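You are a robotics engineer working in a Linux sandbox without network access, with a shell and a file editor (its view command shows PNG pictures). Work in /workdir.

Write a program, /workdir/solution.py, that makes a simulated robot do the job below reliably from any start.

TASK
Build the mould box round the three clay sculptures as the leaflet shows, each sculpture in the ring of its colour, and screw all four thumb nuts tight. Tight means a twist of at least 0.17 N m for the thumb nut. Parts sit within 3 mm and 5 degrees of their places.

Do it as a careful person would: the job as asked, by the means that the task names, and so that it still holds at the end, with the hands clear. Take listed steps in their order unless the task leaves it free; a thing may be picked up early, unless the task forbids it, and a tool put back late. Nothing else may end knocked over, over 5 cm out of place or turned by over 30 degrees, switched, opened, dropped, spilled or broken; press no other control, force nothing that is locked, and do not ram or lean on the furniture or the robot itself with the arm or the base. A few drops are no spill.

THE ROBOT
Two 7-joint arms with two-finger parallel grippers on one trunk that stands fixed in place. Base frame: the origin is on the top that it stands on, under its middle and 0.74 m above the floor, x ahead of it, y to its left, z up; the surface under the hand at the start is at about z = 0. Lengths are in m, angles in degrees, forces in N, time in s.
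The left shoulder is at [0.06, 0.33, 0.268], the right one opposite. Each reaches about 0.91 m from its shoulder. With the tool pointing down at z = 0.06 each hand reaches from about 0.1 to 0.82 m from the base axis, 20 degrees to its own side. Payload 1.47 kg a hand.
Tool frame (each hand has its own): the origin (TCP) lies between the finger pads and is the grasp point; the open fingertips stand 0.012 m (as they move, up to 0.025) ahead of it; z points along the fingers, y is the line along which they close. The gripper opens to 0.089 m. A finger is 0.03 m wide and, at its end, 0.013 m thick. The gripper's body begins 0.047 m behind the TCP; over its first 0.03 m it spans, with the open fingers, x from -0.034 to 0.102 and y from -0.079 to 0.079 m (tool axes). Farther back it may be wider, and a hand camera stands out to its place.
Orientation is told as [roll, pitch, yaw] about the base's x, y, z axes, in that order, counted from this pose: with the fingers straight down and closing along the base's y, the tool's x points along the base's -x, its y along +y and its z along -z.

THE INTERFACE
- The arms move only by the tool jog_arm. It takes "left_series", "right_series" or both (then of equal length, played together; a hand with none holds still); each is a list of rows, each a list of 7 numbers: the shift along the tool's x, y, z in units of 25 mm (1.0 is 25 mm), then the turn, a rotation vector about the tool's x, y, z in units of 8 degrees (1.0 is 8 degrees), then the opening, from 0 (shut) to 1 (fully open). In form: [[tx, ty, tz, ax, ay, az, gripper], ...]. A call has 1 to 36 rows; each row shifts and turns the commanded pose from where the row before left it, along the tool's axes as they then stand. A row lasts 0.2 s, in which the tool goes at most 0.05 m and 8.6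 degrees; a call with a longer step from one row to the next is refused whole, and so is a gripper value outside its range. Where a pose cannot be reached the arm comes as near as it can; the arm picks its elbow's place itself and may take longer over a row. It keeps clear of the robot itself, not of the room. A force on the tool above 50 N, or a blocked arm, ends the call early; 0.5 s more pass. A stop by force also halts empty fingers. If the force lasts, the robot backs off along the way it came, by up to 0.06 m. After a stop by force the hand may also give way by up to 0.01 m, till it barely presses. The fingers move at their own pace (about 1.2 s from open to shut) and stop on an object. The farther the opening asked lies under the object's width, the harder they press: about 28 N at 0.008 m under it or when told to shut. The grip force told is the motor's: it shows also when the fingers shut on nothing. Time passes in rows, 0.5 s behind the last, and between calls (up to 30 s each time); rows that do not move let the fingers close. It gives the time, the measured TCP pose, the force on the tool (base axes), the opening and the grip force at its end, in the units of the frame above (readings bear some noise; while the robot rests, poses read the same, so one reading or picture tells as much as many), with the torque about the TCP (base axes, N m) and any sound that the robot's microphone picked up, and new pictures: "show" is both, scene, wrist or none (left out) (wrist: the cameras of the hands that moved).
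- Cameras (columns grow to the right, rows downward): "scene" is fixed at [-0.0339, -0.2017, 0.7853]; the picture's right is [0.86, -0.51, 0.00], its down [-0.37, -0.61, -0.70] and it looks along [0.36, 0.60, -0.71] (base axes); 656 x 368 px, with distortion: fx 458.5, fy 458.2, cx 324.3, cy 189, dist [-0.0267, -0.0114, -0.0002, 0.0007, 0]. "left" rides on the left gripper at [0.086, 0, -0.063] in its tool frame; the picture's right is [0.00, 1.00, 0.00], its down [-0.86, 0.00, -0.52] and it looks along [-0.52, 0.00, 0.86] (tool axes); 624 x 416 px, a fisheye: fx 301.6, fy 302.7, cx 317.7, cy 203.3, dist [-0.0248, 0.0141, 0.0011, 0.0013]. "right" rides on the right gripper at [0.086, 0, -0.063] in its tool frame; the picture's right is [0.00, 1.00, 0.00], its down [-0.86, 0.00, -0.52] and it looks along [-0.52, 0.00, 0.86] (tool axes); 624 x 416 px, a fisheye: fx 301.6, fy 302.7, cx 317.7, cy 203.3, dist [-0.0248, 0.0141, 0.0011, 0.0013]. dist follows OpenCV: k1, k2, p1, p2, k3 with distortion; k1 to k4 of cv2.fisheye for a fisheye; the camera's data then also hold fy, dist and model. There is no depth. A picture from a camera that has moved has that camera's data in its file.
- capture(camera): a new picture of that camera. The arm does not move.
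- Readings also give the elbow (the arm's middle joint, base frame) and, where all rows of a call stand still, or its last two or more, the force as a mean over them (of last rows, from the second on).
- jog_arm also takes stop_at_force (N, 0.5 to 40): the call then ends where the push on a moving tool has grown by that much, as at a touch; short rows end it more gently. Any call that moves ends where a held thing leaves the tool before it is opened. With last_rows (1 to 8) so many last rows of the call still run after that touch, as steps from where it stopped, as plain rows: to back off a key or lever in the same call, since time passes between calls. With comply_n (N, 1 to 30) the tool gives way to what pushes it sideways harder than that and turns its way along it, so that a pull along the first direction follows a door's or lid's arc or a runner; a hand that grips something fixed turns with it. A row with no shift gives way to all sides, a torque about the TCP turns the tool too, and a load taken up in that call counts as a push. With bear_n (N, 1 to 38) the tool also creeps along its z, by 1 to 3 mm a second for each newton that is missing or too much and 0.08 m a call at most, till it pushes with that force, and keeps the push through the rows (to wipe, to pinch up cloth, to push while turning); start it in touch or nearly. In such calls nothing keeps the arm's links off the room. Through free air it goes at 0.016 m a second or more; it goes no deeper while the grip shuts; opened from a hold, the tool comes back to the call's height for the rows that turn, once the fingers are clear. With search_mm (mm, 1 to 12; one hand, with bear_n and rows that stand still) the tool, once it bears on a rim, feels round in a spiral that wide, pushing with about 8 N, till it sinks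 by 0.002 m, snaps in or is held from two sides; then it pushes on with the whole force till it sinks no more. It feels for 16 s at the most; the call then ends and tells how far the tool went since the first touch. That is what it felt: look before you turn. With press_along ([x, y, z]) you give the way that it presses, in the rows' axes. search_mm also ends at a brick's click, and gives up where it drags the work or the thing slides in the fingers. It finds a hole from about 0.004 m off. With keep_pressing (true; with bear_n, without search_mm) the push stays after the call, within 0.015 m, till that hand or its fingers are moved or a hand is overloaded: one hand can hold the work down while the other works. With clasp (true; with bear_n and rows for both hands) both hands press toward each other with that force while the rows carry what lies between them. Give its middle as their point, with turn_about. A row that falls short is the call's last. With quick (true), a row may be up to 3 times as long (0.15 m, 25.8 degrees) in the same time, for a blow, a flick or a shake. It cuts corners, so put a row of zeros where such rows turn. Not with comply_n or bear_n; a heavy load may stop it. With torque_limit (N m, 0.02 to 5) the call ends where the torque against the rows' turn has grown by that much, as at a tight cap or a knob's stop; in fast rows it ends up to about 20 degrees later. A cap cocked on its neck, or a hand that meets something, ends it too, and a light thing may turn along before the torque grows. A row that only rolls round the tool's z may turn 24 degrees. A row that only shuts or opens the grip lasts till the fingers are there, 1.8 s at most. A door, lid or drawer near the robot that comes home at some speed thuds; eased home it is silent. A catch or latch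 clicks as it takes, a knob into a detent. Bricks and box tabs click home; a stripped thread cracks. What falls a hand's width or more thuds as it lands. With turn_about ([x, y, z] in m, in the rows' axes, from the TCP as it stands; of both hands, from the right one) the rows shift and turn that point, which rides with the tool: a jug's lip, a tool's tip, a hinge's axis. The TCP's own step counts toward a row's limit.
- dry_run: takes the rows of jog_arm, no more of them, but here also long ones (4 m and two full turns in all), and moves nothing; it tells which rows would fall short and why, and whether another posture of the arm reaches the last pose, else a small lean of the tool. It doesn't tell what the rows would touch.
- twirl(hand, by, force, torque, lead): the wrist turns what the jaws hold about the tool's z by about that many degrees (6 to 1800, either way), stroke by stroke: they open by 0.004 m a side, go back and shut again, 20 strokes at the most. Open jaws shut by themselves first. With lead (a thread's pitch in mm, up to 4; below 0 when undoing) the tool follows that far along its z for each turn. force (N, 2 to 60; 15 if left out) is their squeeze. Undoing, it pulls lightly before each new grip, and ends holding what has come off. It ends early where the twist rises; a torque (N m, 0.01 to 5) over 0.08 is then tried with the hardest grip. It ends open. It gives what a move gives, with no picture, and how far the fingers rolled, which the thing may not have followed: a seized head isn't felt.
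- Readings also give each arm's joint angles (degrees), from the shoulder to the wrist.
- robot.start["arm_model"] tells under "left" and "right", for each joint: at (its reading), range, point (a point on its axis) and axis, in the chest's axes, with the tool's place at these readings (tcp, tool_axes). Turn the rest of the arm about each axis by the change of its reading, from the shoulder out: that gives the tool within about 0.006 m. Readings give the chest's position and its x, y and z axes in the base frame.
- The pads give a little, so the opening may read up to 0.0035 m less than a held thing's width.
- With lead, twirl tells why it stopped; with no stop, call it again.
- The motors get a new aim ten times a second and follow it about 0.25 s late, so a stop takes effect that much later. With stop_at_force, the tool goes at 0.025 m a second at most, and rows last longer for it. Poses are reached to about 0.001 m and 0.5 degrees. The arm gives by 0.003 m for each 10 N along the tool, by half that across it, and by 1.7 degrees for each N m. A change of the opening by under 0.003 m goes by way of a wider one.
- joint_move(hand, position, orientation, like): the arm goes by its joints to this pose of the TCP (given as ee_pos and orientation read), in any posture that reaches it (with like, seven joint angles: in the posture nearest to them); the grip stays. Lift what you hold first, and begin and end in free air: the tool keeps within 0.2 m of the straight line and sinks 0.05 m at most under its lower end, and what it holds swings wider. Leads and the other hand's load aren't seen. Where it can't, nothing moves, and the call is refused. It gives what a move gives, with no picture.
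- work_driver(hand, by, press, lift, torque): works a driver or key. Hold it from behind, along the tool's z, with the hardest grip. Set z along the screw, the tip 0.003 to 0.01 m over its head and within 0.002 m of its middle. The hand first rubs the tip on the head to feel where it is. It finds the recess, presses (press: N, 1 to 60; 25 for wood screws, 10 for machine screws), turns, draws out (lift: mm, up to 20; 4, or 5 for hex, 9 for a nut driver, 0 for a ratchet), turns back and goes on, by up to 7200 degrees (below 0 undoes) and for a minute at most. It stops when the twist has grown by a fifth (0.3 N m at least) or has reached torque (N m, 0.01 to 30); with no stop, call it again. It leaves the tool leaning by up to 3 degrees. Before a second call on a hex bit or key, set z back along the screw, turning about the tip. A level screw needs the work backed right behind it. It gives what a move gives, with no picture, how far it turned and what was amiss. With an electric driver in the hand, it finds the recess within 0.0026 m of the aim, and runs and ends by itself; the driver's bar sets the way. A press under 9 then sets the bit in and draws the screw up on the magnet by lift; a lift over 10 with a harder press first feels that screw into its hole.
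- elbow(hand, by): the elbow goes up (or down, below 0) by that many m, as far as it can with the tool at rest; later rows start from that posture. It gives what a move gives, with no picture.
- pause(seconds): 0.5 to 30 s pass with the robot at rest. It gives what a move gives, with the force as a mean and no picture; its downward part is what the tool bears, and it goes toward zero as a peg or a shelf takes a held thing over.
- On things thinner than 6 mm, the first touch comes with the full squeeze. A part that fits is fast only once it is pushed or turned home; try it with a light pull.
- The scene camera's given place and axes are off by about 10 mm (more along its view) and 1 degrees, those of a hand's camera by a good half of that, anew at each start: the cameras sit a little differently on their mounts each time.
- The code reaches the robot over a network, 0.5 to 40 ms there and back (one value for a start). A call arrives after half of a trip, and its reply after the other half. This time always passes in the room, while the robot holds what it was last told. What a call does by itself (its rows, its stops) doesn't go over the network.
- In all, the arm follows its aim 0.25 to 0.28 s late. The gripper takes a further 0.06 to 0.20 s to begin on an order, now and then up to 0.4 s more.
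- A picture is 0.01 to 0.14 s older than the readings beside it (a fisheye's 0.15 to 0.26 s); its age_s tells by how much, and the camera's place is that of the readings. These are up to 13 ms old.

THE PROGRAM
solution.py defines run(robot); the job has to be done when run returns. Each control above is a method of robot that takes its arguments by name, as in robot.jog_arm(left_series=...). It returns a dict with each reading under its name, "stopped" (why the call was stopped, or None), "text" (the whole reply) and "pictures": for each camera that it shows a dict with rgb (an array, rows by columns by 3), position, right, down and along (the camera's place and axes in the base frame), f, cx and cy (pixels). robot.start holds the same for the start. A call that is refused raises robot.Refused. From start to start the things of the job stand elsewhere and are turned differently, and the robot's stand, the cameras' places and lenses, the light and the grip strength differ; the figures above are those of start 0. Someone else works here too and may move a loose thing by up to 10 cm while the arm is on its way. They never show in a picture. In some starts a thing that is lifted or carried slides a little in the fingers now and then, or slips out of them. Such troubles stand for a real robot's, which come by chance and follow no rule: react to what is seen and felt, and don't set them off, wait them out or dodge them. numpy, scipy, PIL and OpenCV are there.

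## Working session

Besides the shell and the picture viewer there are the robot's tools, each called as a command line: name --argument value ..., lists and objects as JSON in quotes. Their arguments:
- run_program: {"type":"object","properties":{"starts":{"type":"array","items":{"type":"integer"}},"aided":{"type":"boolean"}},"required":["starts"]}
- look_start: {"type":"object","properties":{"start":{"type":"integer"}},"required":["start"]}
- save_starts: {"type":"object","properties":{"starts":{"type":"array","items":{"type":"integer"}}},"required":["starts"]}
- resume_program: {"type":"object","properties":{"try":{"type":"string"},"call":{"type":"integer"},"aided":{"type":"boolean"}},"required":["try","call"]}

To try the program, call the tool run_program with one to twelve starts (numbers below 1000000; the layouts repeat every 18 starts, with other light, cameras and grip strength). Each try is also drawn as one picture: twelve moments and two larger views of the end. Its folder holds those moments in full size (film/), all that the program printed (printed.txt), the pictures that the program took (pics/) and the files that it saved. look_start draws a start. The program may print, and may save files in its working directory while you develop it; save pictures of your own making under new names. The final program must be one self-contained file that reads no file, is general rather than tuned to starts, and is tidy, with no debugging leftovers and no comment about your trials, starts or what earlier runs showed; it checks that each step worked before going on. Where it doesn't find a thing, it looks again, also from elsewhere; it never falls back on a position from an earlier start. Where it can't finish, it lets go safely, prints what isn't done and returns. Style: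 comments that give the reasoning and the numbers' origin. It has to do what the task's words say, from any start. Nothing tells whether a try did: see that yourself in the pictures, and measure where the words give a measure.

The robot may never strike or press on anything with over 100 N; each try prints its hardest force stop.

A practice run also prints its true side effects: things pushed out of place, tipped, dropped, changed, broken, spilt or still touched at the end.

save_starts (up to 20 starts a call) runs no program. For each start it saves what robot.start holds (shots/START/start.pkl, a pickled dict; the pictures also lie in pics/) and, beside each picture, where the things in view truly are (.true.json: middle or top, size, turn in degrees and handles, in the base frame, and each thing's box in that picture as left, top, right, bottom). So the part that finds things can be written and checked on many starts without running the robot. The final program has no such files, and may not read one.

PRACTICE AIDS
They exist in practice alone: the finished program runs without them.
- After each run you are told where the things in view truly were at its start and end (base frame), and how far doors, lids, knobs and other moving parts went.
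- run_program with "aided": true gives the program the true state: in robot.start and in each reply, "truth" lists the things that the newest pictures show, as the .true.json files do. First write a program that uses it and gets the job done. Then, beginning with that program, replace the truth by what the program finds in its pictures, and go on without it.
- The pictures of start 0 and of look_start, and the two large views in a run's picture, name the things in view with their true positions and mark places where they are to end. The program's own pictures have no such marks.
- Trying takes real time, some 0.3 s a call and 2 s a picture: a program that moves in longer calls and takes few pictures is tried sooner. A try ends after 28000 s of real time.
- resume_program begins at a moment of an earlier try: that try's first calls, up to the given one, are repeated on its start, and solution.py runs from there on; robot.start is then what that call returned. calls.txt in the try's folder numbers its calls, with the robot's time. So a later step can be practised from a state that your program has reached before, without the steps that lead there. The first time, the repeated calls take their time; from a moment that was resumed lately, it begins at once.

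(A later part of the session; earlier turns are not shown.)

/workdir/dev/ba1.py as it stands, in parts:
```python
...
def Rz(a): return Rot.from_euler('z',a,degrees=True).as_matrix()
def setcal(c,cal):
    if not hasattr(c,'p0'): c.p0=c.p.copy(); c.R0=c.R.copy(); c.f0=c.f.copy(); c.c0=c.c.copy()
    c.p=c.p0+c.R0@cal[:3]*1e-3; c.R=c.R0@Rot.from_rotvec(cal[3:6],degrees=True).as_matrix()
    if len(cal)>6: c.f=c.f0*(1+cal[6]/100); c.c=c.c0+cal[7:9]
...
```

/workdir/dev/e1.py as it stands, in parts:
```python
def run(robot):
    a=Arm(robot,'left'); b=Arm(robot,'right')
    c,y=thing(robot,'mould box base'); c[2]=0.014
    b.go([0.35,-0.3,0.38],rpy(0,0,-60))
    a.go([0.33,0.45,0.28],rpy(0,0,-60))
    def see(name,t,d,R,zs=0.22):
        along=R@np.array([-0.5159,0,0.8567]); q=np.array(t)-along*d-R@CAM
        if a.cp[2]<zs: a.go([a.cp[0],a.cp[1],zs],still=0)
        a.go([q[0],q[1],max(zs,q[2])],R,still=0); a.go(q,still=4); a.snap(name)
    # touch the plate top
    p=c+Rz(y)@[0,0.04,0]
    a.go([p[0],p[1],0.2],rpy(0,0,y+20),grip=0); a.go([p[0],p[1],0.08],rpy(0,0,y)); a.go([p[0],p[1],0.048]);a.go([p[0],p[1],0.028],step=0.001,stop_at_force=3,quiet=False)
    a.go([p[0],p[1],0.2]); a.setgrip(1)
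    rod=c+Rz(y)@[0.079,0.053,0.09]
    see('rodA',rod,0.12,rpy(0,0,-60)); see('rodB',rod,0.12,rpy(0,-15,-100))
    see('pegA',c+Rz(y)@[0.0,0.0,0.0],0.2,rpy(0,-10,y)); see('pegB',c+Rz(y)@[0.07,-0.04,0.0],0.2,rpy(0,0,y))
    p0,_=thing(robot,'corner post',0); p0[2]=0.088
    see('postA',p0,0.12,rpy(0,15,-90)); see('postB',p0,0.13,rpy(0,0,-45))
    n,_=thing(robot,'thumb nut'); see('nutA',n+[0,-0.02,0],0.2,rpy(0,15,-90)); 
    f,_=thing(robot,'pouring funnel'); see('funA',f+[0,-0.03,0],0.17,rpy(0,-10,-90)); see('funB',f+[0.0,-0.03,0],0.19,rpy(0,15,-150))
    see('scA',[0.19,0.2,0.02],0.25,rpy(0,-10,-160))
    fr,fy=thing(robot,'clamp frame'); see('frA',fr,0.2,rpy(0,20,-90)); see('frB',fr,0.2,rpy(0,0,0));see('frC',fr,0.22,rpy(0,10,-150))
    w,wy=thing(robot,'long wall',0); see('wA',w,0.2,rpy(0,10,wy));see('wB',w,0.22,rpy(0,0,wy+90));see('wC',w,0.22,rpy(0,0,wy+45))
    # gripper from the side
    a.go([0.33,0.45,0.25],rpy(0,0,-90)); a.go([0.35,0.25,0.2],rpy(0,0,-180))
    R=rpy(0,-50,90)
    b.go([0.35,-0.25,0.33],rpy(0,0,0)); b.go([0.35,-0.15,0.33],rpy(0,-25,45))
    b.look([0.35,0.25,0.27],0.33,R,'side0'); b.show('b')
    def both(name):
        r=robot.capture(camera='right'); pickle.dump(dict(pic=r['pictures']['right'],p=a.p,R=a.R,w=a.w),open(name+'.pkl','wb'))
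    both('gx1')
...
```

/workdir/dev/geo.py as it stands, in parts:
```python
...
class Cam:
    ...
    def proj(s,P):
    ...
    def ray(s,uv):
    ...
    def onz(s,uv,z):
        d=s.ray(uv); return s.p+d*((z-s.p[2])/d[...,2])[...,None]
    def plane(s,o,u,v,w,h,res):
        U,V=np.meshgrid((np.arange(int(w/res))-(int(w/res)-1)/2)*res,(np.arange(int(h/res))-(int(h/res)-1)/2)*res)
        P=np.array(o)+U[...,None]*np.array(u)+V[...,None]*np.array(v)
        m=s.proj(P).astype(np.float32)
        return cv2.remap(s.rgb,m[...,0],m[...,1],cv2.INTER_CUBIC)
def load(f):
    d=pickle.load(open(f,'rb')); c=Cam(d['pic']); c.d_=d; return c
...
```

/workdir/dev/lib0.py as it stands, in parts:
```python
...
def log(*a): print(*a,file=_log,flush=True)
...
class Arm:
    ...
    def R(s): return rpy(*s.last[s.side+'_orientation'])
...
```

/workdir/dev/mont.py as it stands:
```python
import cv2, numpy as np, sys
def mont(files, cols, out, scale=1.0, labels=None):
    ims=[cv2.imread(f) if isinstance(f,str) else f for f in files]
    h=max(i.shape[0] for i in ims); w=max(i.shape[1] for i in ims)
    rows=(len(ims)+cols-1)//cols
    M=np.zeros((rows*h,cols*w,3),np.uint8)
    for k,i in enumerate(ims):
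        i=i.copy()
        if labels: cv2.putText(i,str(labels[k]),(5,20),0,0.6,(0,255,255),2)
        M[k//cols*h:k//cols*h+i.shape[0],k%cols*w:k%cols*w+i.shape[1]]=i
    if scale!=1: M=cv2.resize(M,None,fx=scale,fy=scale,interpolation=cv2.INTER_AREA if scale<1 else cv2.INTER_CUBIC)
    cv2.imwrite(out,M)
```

View /workdir/v/a.png

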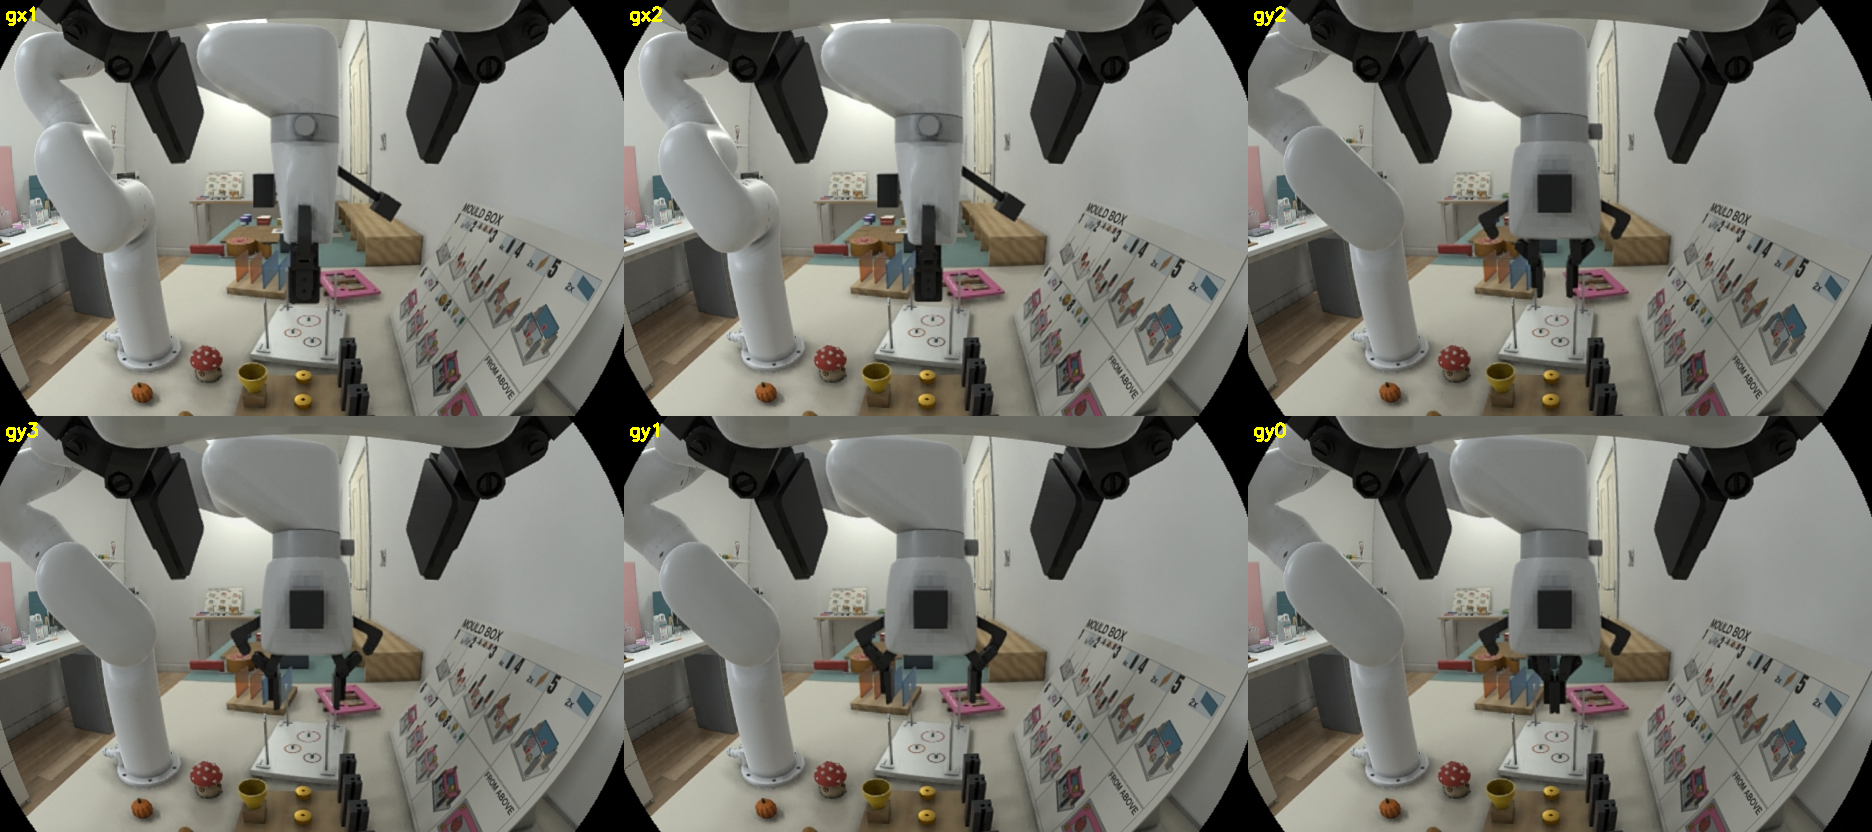

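View /workdir/v/b.png

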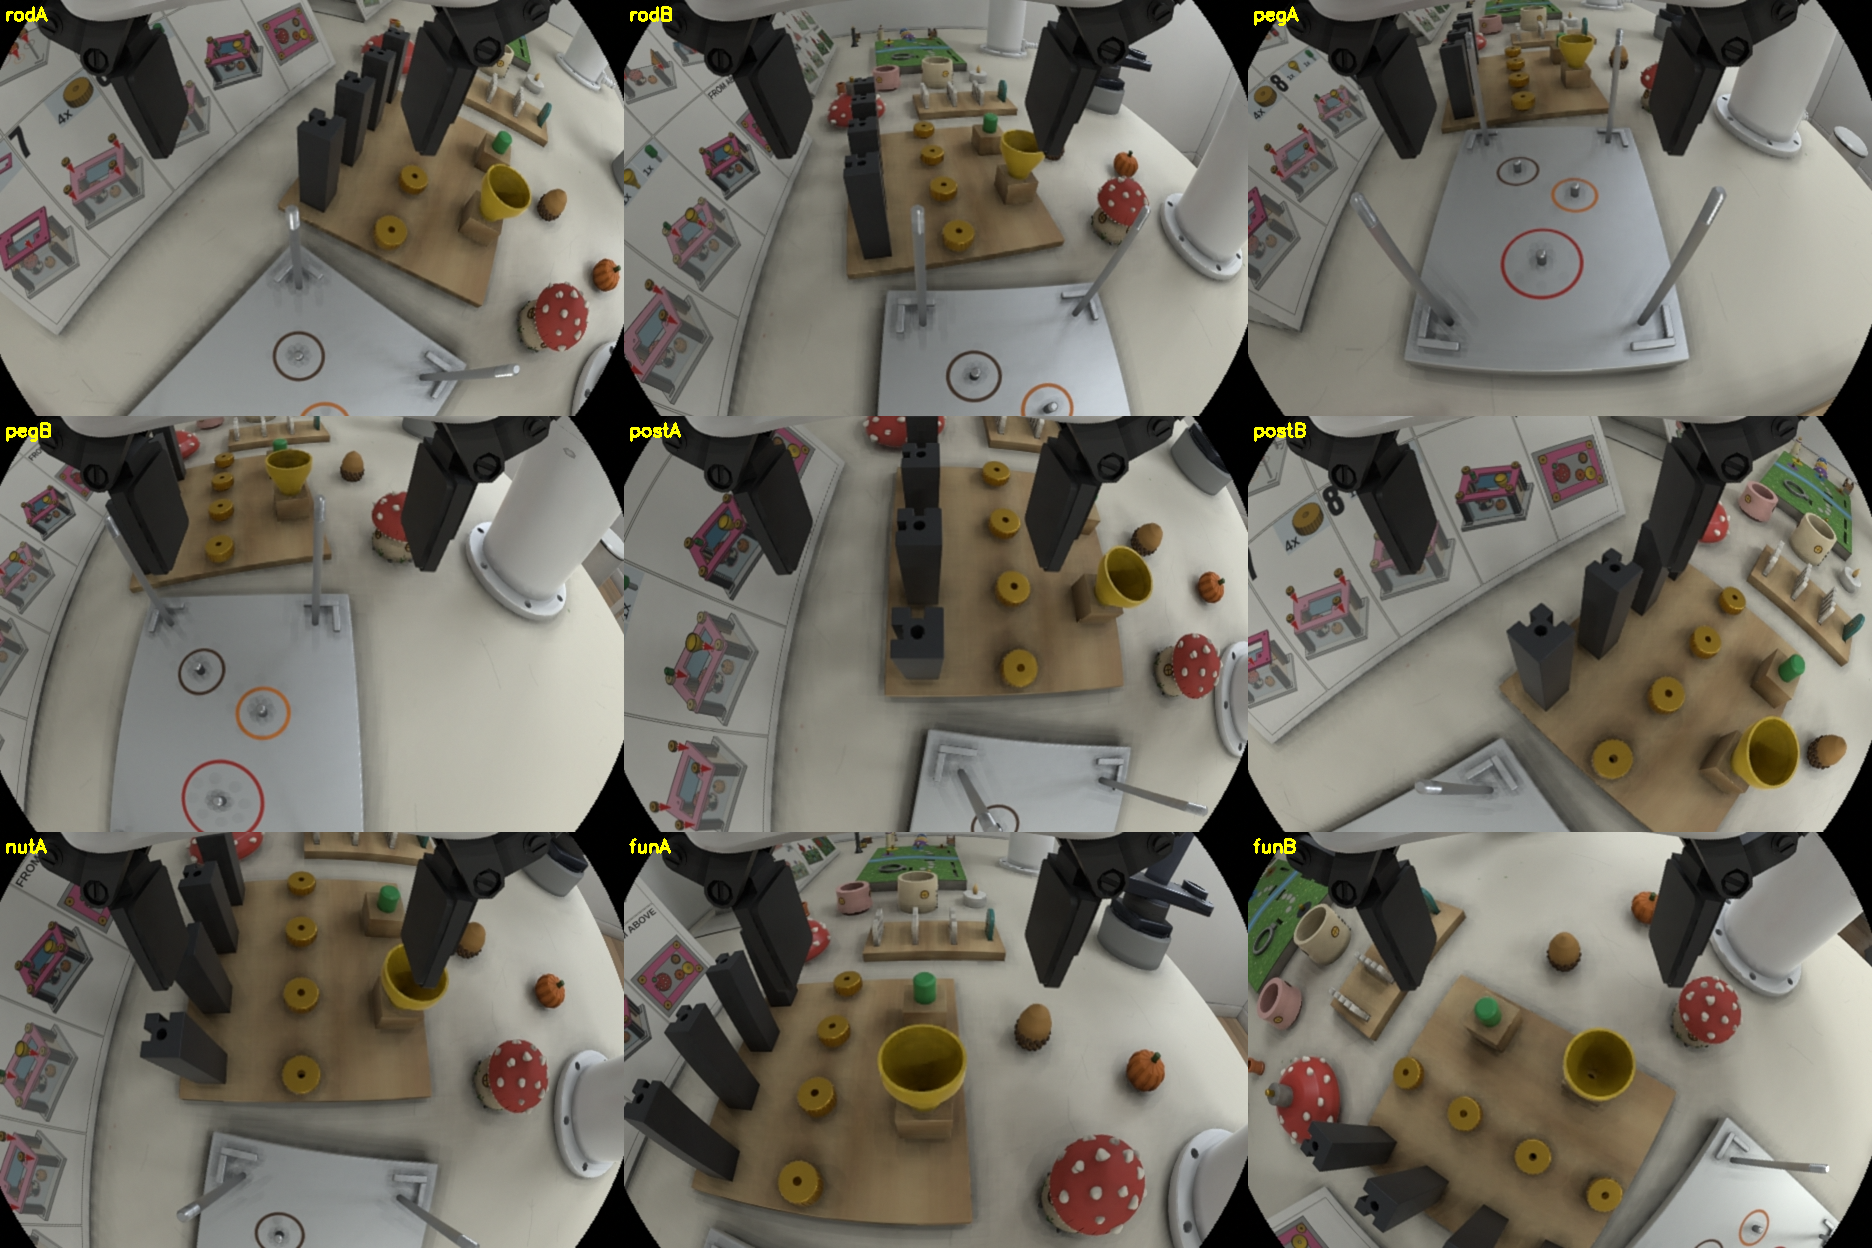

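```bash
cd /workdir/dev; cat > meas.py <<'E'
from mont import *
from geo import *
from ba1 import setcal,Rz
def grid(c,o,u,v,w,h,res,step,gain=1.0,lab=None):
    im=c.plane(o,u,v,w,h,res)[...,::-1]; im=np.clip(255*(im/255.*gain)**0.8,0,255).astype(np.uint8).copy()
    H,W=im.shape[:2]; ov=im.copy()
    for k in range(-30,31):
        x=int(round((W-1)/2+k*step/res)); y=int(round((H-1)/2+k*step/res))
        cv2.line(ov,(x,0),(x,H),(255,255,0) if k else (0,0,255),1); cv2.line(ov,(0,y),(W,y),(255,255,0) if k else (0,0,255),1)
    im=cv2.addWeighted(im,0.72,ov,0.28,0)
    if lab: cv2.putText(im,lab,(4,16),0,0.5,(0,255,255),1)
    return im
E
python3 -c "
from meas import *
d='../runs/008_start1/'
ims=[]
for n in ['gx2','gy2','gy3','gy1']:
    c=load(d+n+'.pkl'); p=c.d_['p']; ims.append(grid(c,p+[0,0,0.08],[1,0,0],[0,0,-1],0.22,0.24,0.0005,0.01,lab=n))
mont(ims,4,'../v/a.png')
cal=pickle.load(open('cal1.pkl','rb'))[0]
def L(n):
    c=load(d+n+'.pkl'); setcal(c,cal); return c
X,Y,Z=np.eye(3); u=Rz(-100)@X; v=Rz(-100)@Y; B=np.array([0.346,0.433,0.014])
rod=B+0.079*u+0.053*v
ims=[grid(L('postA'),[0.409,0.275,0.088],-Y,-X,0.036,0.036,0.0001,0.002,2,'post'),
grid(L('nutA'),[0.346,0.281,0.022],-Y,-X,0.036,0.036,0.0001,0.002,1.3,'nut'),
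grid(L('rodB'),rod+[0,0,0.088],v,-Z,0.036,0.036,0.0001,0.002,1,'rod top z102'),
grid(L('rodB'),rod,u,-v,0.036,0.036,0.0001,0.002,1,'rod foot'),
grid(L('pegA'),B-0.0376*u+0.0025*v,v,-Z,0.036,0.036,0.0001,0.002,1,'peg'),
grid(L('funA'),[0.279,0.232,0.04],X,-Z,0.072,0.072,0.0002,0.004,1.3,'funnel z40'),
grid(L('funB'),[0.279,0.232,0.066],-Y,-X,0.072,0.072,0.0002,0.004,1.3,'funnel top'),
grid(L('rodB'),[0.279,0.152,0.04],X,-Z,0.072,0.072,0.0002,0.004,1.3,'pin z40'),
grid(L('rodB'),[0.192,0.290,0.028],[.6,-.8,0],-Z,0.072,0.072,0.0002,0.004,1.3,'cottage z28'),
grid(L('rodB'),[0.198,0.166,0.02],[.8,-.6,0],-Z,0.072,0.072,0.0002,0.004,1.3,'acorn z20'),
]
ims[-1]=grid(L('pegB'),[0.198,0.166,0.02],[.92,-.39,0],-Z,0.072,0.072,0.0002,0.004,1.3,'acorn z20')
mont(ims,5,'../v/b.png')
"
```

```text
(no output)
```

View /workdir/v/a.png

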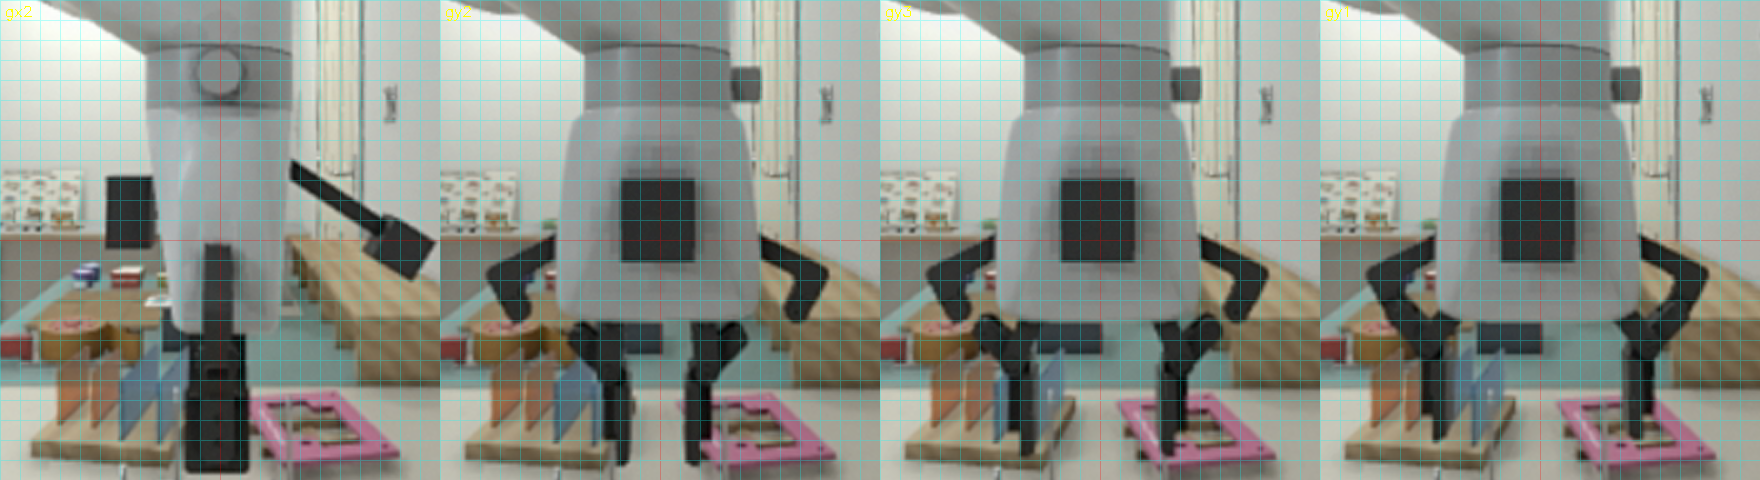

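View /workdir/v/b.png

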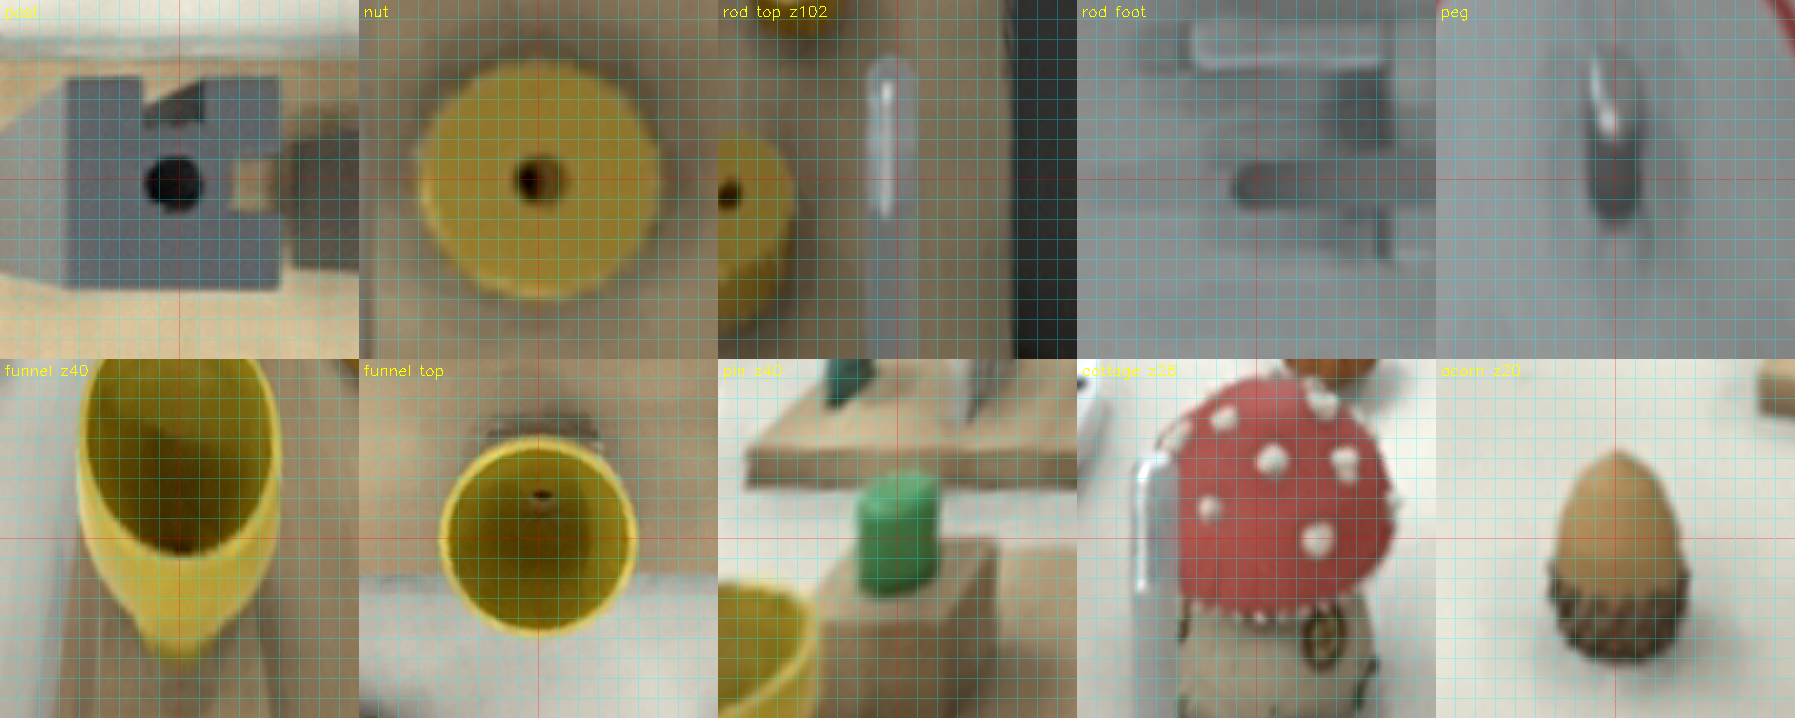

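```bash
cd /workdir/dev; python3 -c "
from mont import *
ids=[2,5,7,9,10,13,15,16,17,18,31,1003]
mont([cv2.imread(f'../shots/{i}/pics/000_{c}.png')[:260][::-1,::-1] for i in ids for c in ['left','right']],4,'../v/a.png',labels=[f'{i}{c}' for i in ids for c in 'LR'],scale=0.78)
"
```

```text
(no output)
```

View /workdir/v/a.png

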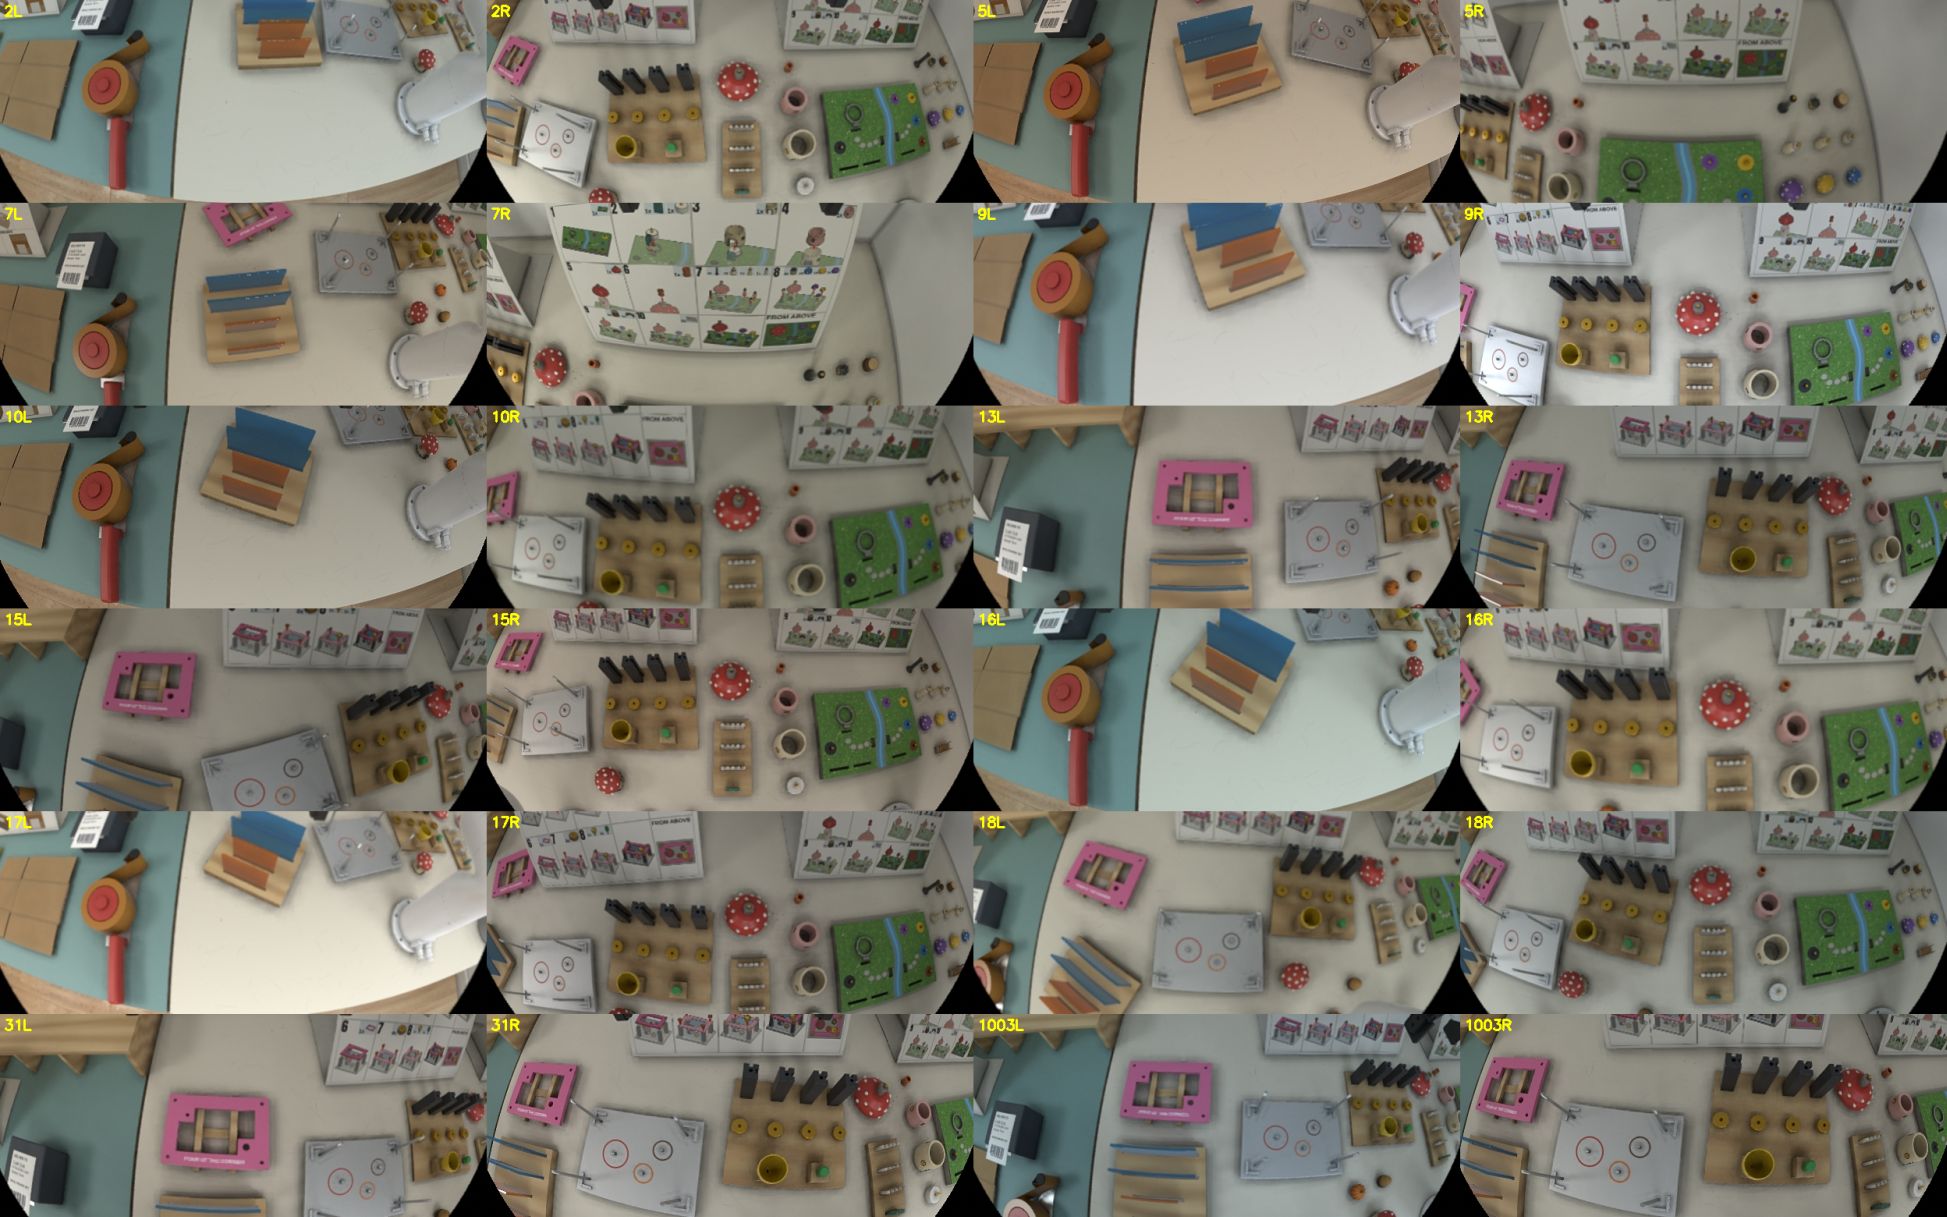

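```bash
cd /workdir/dev; cat > col.py <<'E'
from geo import *
from mont import *
from ba1 import Rz
import glob
np.set_printoptions(suppress=True,precision=2,linewidth=200)
def white(c):
    uv=np.stack(np.meshgrid(np.arange(4,624,6),np.arange(4,416,6)),-1).reshape(-1,2)
    P=c.onz(uv,0); px=c.rgb[uv[:,1],uv[:,0]].astype(float)+1
    ok=(c.ray(uv)[:,2]<-0.2)&(P[:,0]>0)&(P[:,0]<0.5)&(P[:,1]>-0.6)&(P[:,1]<0.8)
    L=np.log(px[ok]); ch=np.c_[L[:,0]-L[:,1],L[:,2]-L[:,1]]
    ok=(np.linalg.norm(ch-[0.02,-0.1],axis=1)<0.2)&(L[:,1]>np.log(70)); L=L[ok]; ch=ch[ok]
    m=np.median(ch,0)
    for _ in range(5):
        k=np.linalg.norm(ch-m,axis=1)<0.035; m=ch[k].mean(0)
    return np.exp(np.median(L[k,1])+np.array([m[0],0,m[1]]))
S={}
def add(n,c,P,w):
    uv=c.proj(np.array(P)).round().astype(int)
    if (uv<3).any() or uv[0]>620 or uv[1]>240 or np.linalg.norm(uv-c.c)>270: return
    px=c.rgb[uv[1]-1:uv[1]+2,uv[0]-1:uv[0]+2].reshape(-1,3).astype(float)+1
    L=np.median(np.log(px/w),0); S.setdefault(n,[]).append([L[0]-L[1],L[2]-L[1],L.max()])
W=[]
for f in sorted(glob.glob('../shots/*/start.pkl')):
    d=pickle.load(open(f,'rb'))
    for s in ['left','right']:
        c=Cam(d['pictures'][s]); w=white(c); W.append([np.log(w[0]/w[1]),np.log(w[2]/w[1]),w[1]])
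        for t in json.load(open(f.replace('start.pkl',f'pics/000_{s}.true.json')))['things']:
            C=np.array(t['centre']); R=Rz(t['yaw']); n=t['name']
            if n=='mould box base': add(n,c,C+R@[0,.045,-.043],w)
            elif n=='clamp frame': add(n,c,C+R@[0,.05,.004],w)
            elif n=='thumb nut': add(n,c,C+R@[0.0,0.007,.006],w); add('wood',c,C+R@[0.026,0,-.007],w)
            elif n=='depth pin': add(n,c,C+[0,0,.012],w)
            elif n=='clay cottage': add(n,c,C+[0,0,.015],w)
            else: add(n,c,C+[0,0,.008],w)
print('white',np.percentile(W,[0,10,50,90,100],axis=0).T)
for n,v in S.items(): print(n,len(v),*np.percentile(v,[5,25,50,75,95],axis=0).T)
for f in sorted(glob.glob('../runs/008_start1/*.pkl'))[::2]:
    w=white(load(f)); print(f[-10:],np.log(w/w[1]),w[1].round())
E
python3 col.py 2>&1 | grep -v Warn
```

```text
white [[ -0.06  -0.01   0.02   0.05   0.09]
 [ -0.14  -0.11  -0.09  -0.05  -0.02]
 [113.   123.3  144.5  181.7  203.5 ]]
mould box base 28 [-0.05 -0.04 -0.04 -0.03 -0.02] [0.06 0.07 0.07 0.08 0.08] [-0.21 -0.02  0.09  0.25  0.31]
clay cottage 18 [0.1  0.32 0.63 0.76 0.78] [-0.07 -0.04 -0.02 -0.    0.01] [-0.4  -0.33 -0.3  -0.21  0.17]
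corner post 108 [-0.05 -0.01  0.01  0.04  0.1 ] [-0.06  0.01  0.04  0.06  0.11] [-2.6  -1.54 -1.32 -1.11 -0.83]
long wall 35 [-0.52 -0.45 -0.38 -0.13  0.11] [-0.14  0.14  0.25  0.31  0.35] [-0.48 -0.45 -0.35 -0.29 -0.14]
clamp frame 16 [0.35 0.57 0.58 0.59 0.6 ] [0.18 0.37 0.38 0.39 0.39] [-0.21  0.02  0.07  0.12  0.14]
pouring funnel 32 [0.14 0.16 0.21 0.32 0.39] [-3.55 -3.13 -1.68 -1.08 -0.78] [-1.27 -0.98 -0.59 -0.23 -0.06]
depth pin 27 [-0.77 -0.74 -0.55 -0.33  0.12] [-0.52 -0.47 -0.44 -0.34 -0.14] [-0.67 -0.55 -0.42 -0.22 -0.13]
thumb nut 30 [0.15 0.19 0.21 0.22 0.24] [-1.04 -0.98 -0.85 -0.63 -0.23] [-0.6  -0.47 -0.38 -0.2  -0.04]
wood 32 [0.14 0.15 0.16 0.18 0.19] [-0.4  -0.26 -0.25 -0.23 -0.21] [-0.53 -0.41 -0.35 -0.29 -0.25]
short wall 28 [0.13 0.29 0.36 0.43 0.46] [-0.41 -0.33 -0.23 -0.18 -0.1 ] [-0.4  -0.36 -0.33 -0.29 -0.13]
clay pumpkin 5 [0.04 0.07 0.19 0.47 0.5 ] [-0.62 -0.57 -0.16 -0.08 -0.03] [-0.45 -0.37 -0.25 -0.08 -0.05]
clay acorn 3 [-0.01 -0.01 -0.    0.1   0.17] [-0.25 -0.14  0.    0.02  0.03] [-0.12 -0.1  -0.08 -0.03  0.01]
t1/frA.pkl [ 0.02  0.   -0.08] 172.0
t1/frC.pkl [ 0.02  0.   -0.08] 154.0
1/funB.pkl [ 0.01  0.   -0.08] 158.0
t1/gx2.pkl [ 0.01  0.   -0.09] 160.0
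t1/gy1.pkl [ 0.01  0.   -0.09] 152.0
t1/gy3.pkl [ 0.01  0.   -0.09] 154.0
1/pegA.pkl [ 0.01  0.   -0.07] 149.0
/postA.pkl [ 0.01  0.   -0.08] 138.0
1/rodA.pkl [ 0.01  0.   -0.08] 147.0
t1/scA.pkl [ 0.01  0.   -0.07] 153.0
rt1/wA.pkl [ 0.01  0.   -0.08] 162.0
rt1/wC.pkl [ 0.01  0.   -0.07] 178.0
```

```bash
cd /workdir/dev; python3 -c "
from meas import *
d='../runs/008_start1/'
cal=pickle.load(open('cal1.pkl','rb'))[0]
def L(n):
    c=load(d+n+'.pkl'); setcal(c,cal); return c
X,Y,Z=np.eye(3); u=Rz(-78)@X; v=Rz(-78)@Y
a=grid(L('frA'),[0.456,0.670,0.022],u,-v,0.19,0.14,0.0002,0.005,1,'frame')
b=np.vstack([np.hstack([L(n).rgb[::-1,::-1,::-1] for n in r]) for r in [['scA','wA'],['wB','wC']]])
b=cv2.resize(b,None,fx=a.shape[0]/b.shape[0],fy=a.shape[0]/b.shape[0],interpolation=cv2.INTER_AREA)
cv2.imwrite('../v/a.png',np.hstack([a,b[:a.shape[0]]]))
exec(open('col.py').read().split('S={}')[0])
import itertools
def st(n,c,P):
    w=white(c); uv=c.proj(np.array(P)).round().astype(int); px=c.rgb[uv[:,1],uv[:,0]]+1.
    Lg=np.log(px/w); print(n,*np.percentile(np.c_[Lg[:,0]-Lg[:,1],Lg[:,2]-Lg[:,1],Lg.max(1)],[3,25,50,75,97],axis=0).T)
rng=np.random.default_rng(0)
def ball(C,r): 
    q=rng.uniform(-1,1,(1500,3)); return np.array(C)+q[np.linalg.norm(q,axis=1)<1]*r
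for n in ['scA','funA']:
    st('cap',L(n),ball([.192,.29,.04],[.022,.022,.012])); st('pump',L(n),ball([.108,.209,.013],.012)); st('acorn',L(n),ball([.198,.166,.024],.009));st('acorncup',L(n),ball([.198,.166,.005],[.01,.01,.003]))
for n in ['funB','funA','rodB']:
    st('funnel',L(n),ball([.279,.232,.056],[.016,.016,.01]));st('nut',L(n),ball([.346,.281,.016],[.011,.011,.006]));st('pin',L(n),ball([.279,.152,.04],.007));st('post',L(n),ball([.409,.275,.05],[.009,.009,.036]))
for n in ['wA','wB','wC']:
    st('blue',L(n),ball([0,0,0],[.06,.001,.03])@Rz(-100).T+[.294,.685,.052]);st('orange',L(n),ball([0,0,0],[.04,.001,.03])@Rz(-100).T+[.17,.707,.052])
    st('bluetop',L(n),ball([0,0,0],[.06,.001,.0])@Rz(-100).T+[.294,.685,.085]);st('orangetop',L(n),ball([0,0,0],[.04,.001,.0])@Rz(-100).T+[.17,.707,.085])
"
```

```text
cap [0.03 0.72 0.81 0.86 0.92] [-0.09 -0.06 -0.04 -0.02  0.01] [-0.52 -0.43 -0.33 -0.26 -0.04]
pump [0.45 0.52 0.56 0.59 0.66] [-0.92 -0.78 -0.7  -0.57 -0.47] [-0.75 -0.53 -0.37 -0.18 -0.08]
acorn [0.24 0.25 0.27 0.28 0.3 ] [-0.59 -0.54 -0.52 -0.49 -0.43] [-0.56 -0.49 -0.41 -0.32 -0.19]
acorncup [0.24 0.27 0.28 0.29 0.34] [-0.56 -0.53 -0.5  -0.4  -0.26] [-1.46 -1.03 -0.7  -0.56 -0.46]
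cap [0.01 0.77 0.82 0.86 0.91] [-0.09 -0.06 -0.04 -0.02  0.01] [-0.39 -0.26 -0.16 -0.09  0.14]
pump [0.45 0.52 0.55 0.57 0.63] [-0.9  -0.75 -0.68 -0.57 -0.48] [-0.61 -0.3  -0.17 -0.05  0.08]
acorn [0.23 0.25 0.26 0.27 0.28] [-0.55 -0.51 -0.48 -0.46 -0.39] [-0.39 -0.27 -0.18 -0.13 -0.05]
acorncup [0.22 0.26 0.27 0.28 0.32] [-0.57 -0.52 -0.46 -0.36 -0.24] [-1.24 -1.   -0.58 -0.42 -0.24]
funnel [0.2  0.24 0.28 0.32 0.36] [-3.61 -3.12 -2.63 -2.25 -1.64] [-1.25 -1.16 -1.01 -0.8  -0.58]
nut [0.2  0.21 0.21 0.22 0.41] [-2.3  -1.05 -1.03 -1.01 -0.9 ] [-0.98 -0.27 -0.25 -0.23 -0.2 ]
pin [-0.83 -0.76 -0.74 -0.7  -0.52] [-0.66 -0.51 -0.45 -0.43 -0.41] [-0.81 -0.48 -0.34 -0.33 -0.28]
post [-0.01 -0.01 -0.01 -0.01 -0.  ] [0.   0.   0.01 0.01 0.02] [0.06 0.08 0.09 0.11 0.12]
funnel [0.14 0.2  0.27 0.34 0.4 ] [-3.59 -3.18 -2.43 -1.94 -1.03] [-1.32 -1.12 -0.83 -0.62 -0.02]
nut [0.2  0.21 0.21 0.22 0.51] [-3.22 -1.08 -1.06 -1.03 -0.92] [-1.14 -0.24 -0.23 -0.22 -0.18]
pin [-0.81 -0.77 -0.74 -0.71 -0.62] [-0.67 -0.63 -0.56 -0.48 -0.4 ] [-0.67 -0.6  -0.42 -0.27 -0.13]
post [-0.04  0.    0.02  0.02  0.06] [-0.03  0.01  0.04  0.04  0.08] [-1.58 -1.54 -1.5  -1.47 -1.12]
funnel [0.13 0.17 0.18 0.21 0.3 ] [-3.42 -1.51 -1.26 -1.14 -0.67] [-1.05 -0.63 -0.24 -0.11  0.04]
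nut [0.2  0.21 0.22 0.26 0.41] [-2.94 -1.11 -1.07 -1.01 -0.9 ] [-1.01 -0.37 -0.23 -0.22 -0.15]
pin [-0.76 -0.71 -0.68 -0.65 -0.53] [-0.67 -0.64 -0.61 -0.56 -0.43] [-0.83 -0.73 -0.67 -0.57 -0.29]
post [-0.05 -0.01 -0.01  0.02  0.02] [0.01 0.05 0.05 0.08 0.11] [-1.46 -1.39 -1.36 -1.33 -1.15]
blue [-0.27 -0.18 -0.17 -0.15 -0.12] [0.15 0.16 0.17 0.18 0.24] [-0.38 -0.35 -0.33 -0.32 -0.28]
orange [0.34 0.42 0.44 0.46 0.48] [-0.46 -0.35 -0.3  -0.28 -0.17] [-0.27 -0.21 -0.19 -0.18 -0.14]
bluetop [-0.57 -0.51 -0.5  -0.49 -0.46] [0.31 0.32 0.33 0.34 0.35] [-0.42 -0.4  -0.39 -0.36 -0.23]
orangetop [0.01 0.09 0.11 0.18 0.42] [-0.46 -0.07  0.02  0.05  0.06] [-1.32  0.05  0.24  0.35  0.41]
blue [-0.57 -0.54 -0.52 -0.49 -0.45] [0.28 0.33 0.34 0.35 0.38] [-0.51 -0.43 -0.39 -0.35 -0.28]
orange [0.06 0.1  0.14 0.17 0.29] [-0.19 -0.04 -0.02 -0.    0.02] [-0.41 -0.37 -0.31 -0.28 -0.27]
bluetop [-0.58 -0.54 -0.49 -0.43 -0.29] [0.28 0.32 0.34 0.35 0.36] [-0.54 -0.47 -0.36 -0.29 -0.26]
orangetop [0.42 0.43 0.44 0.45 0.48] [-0.54 -0.52 -0.51 -0.49 -0.43] [-0.36 -0.35 -0.34 -0.32 -0.27]
blue [-0.55 -0.5  -0.46 -0.42 -0.37] [0.26 0.29 0.32 0.33 0.35] [-0.61 -0.56 -0.49 -0.43 -0.35]
orange [0.28 0.3  0.32 0.34 0.52] [-0.62 -0.42 -0.4  -0.38 -0.29] [-0.74 -0.7  -0.64 -0.57 -0.21]
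bluetop [-0.6  -0.58 -0.56 -0.51 -0.42] [0.3  0.34 0.35 0.35 0.37] [-0.44 -0.38 -0.36 -0.32 -0.29]
orangetop [0.26 0.31 0.34 0.4  0.53] [-0.63 -0.5  -0.41 -0.37 -0.22] [-0.71 -0.61 -0.47 -0.24 -0.19]
```

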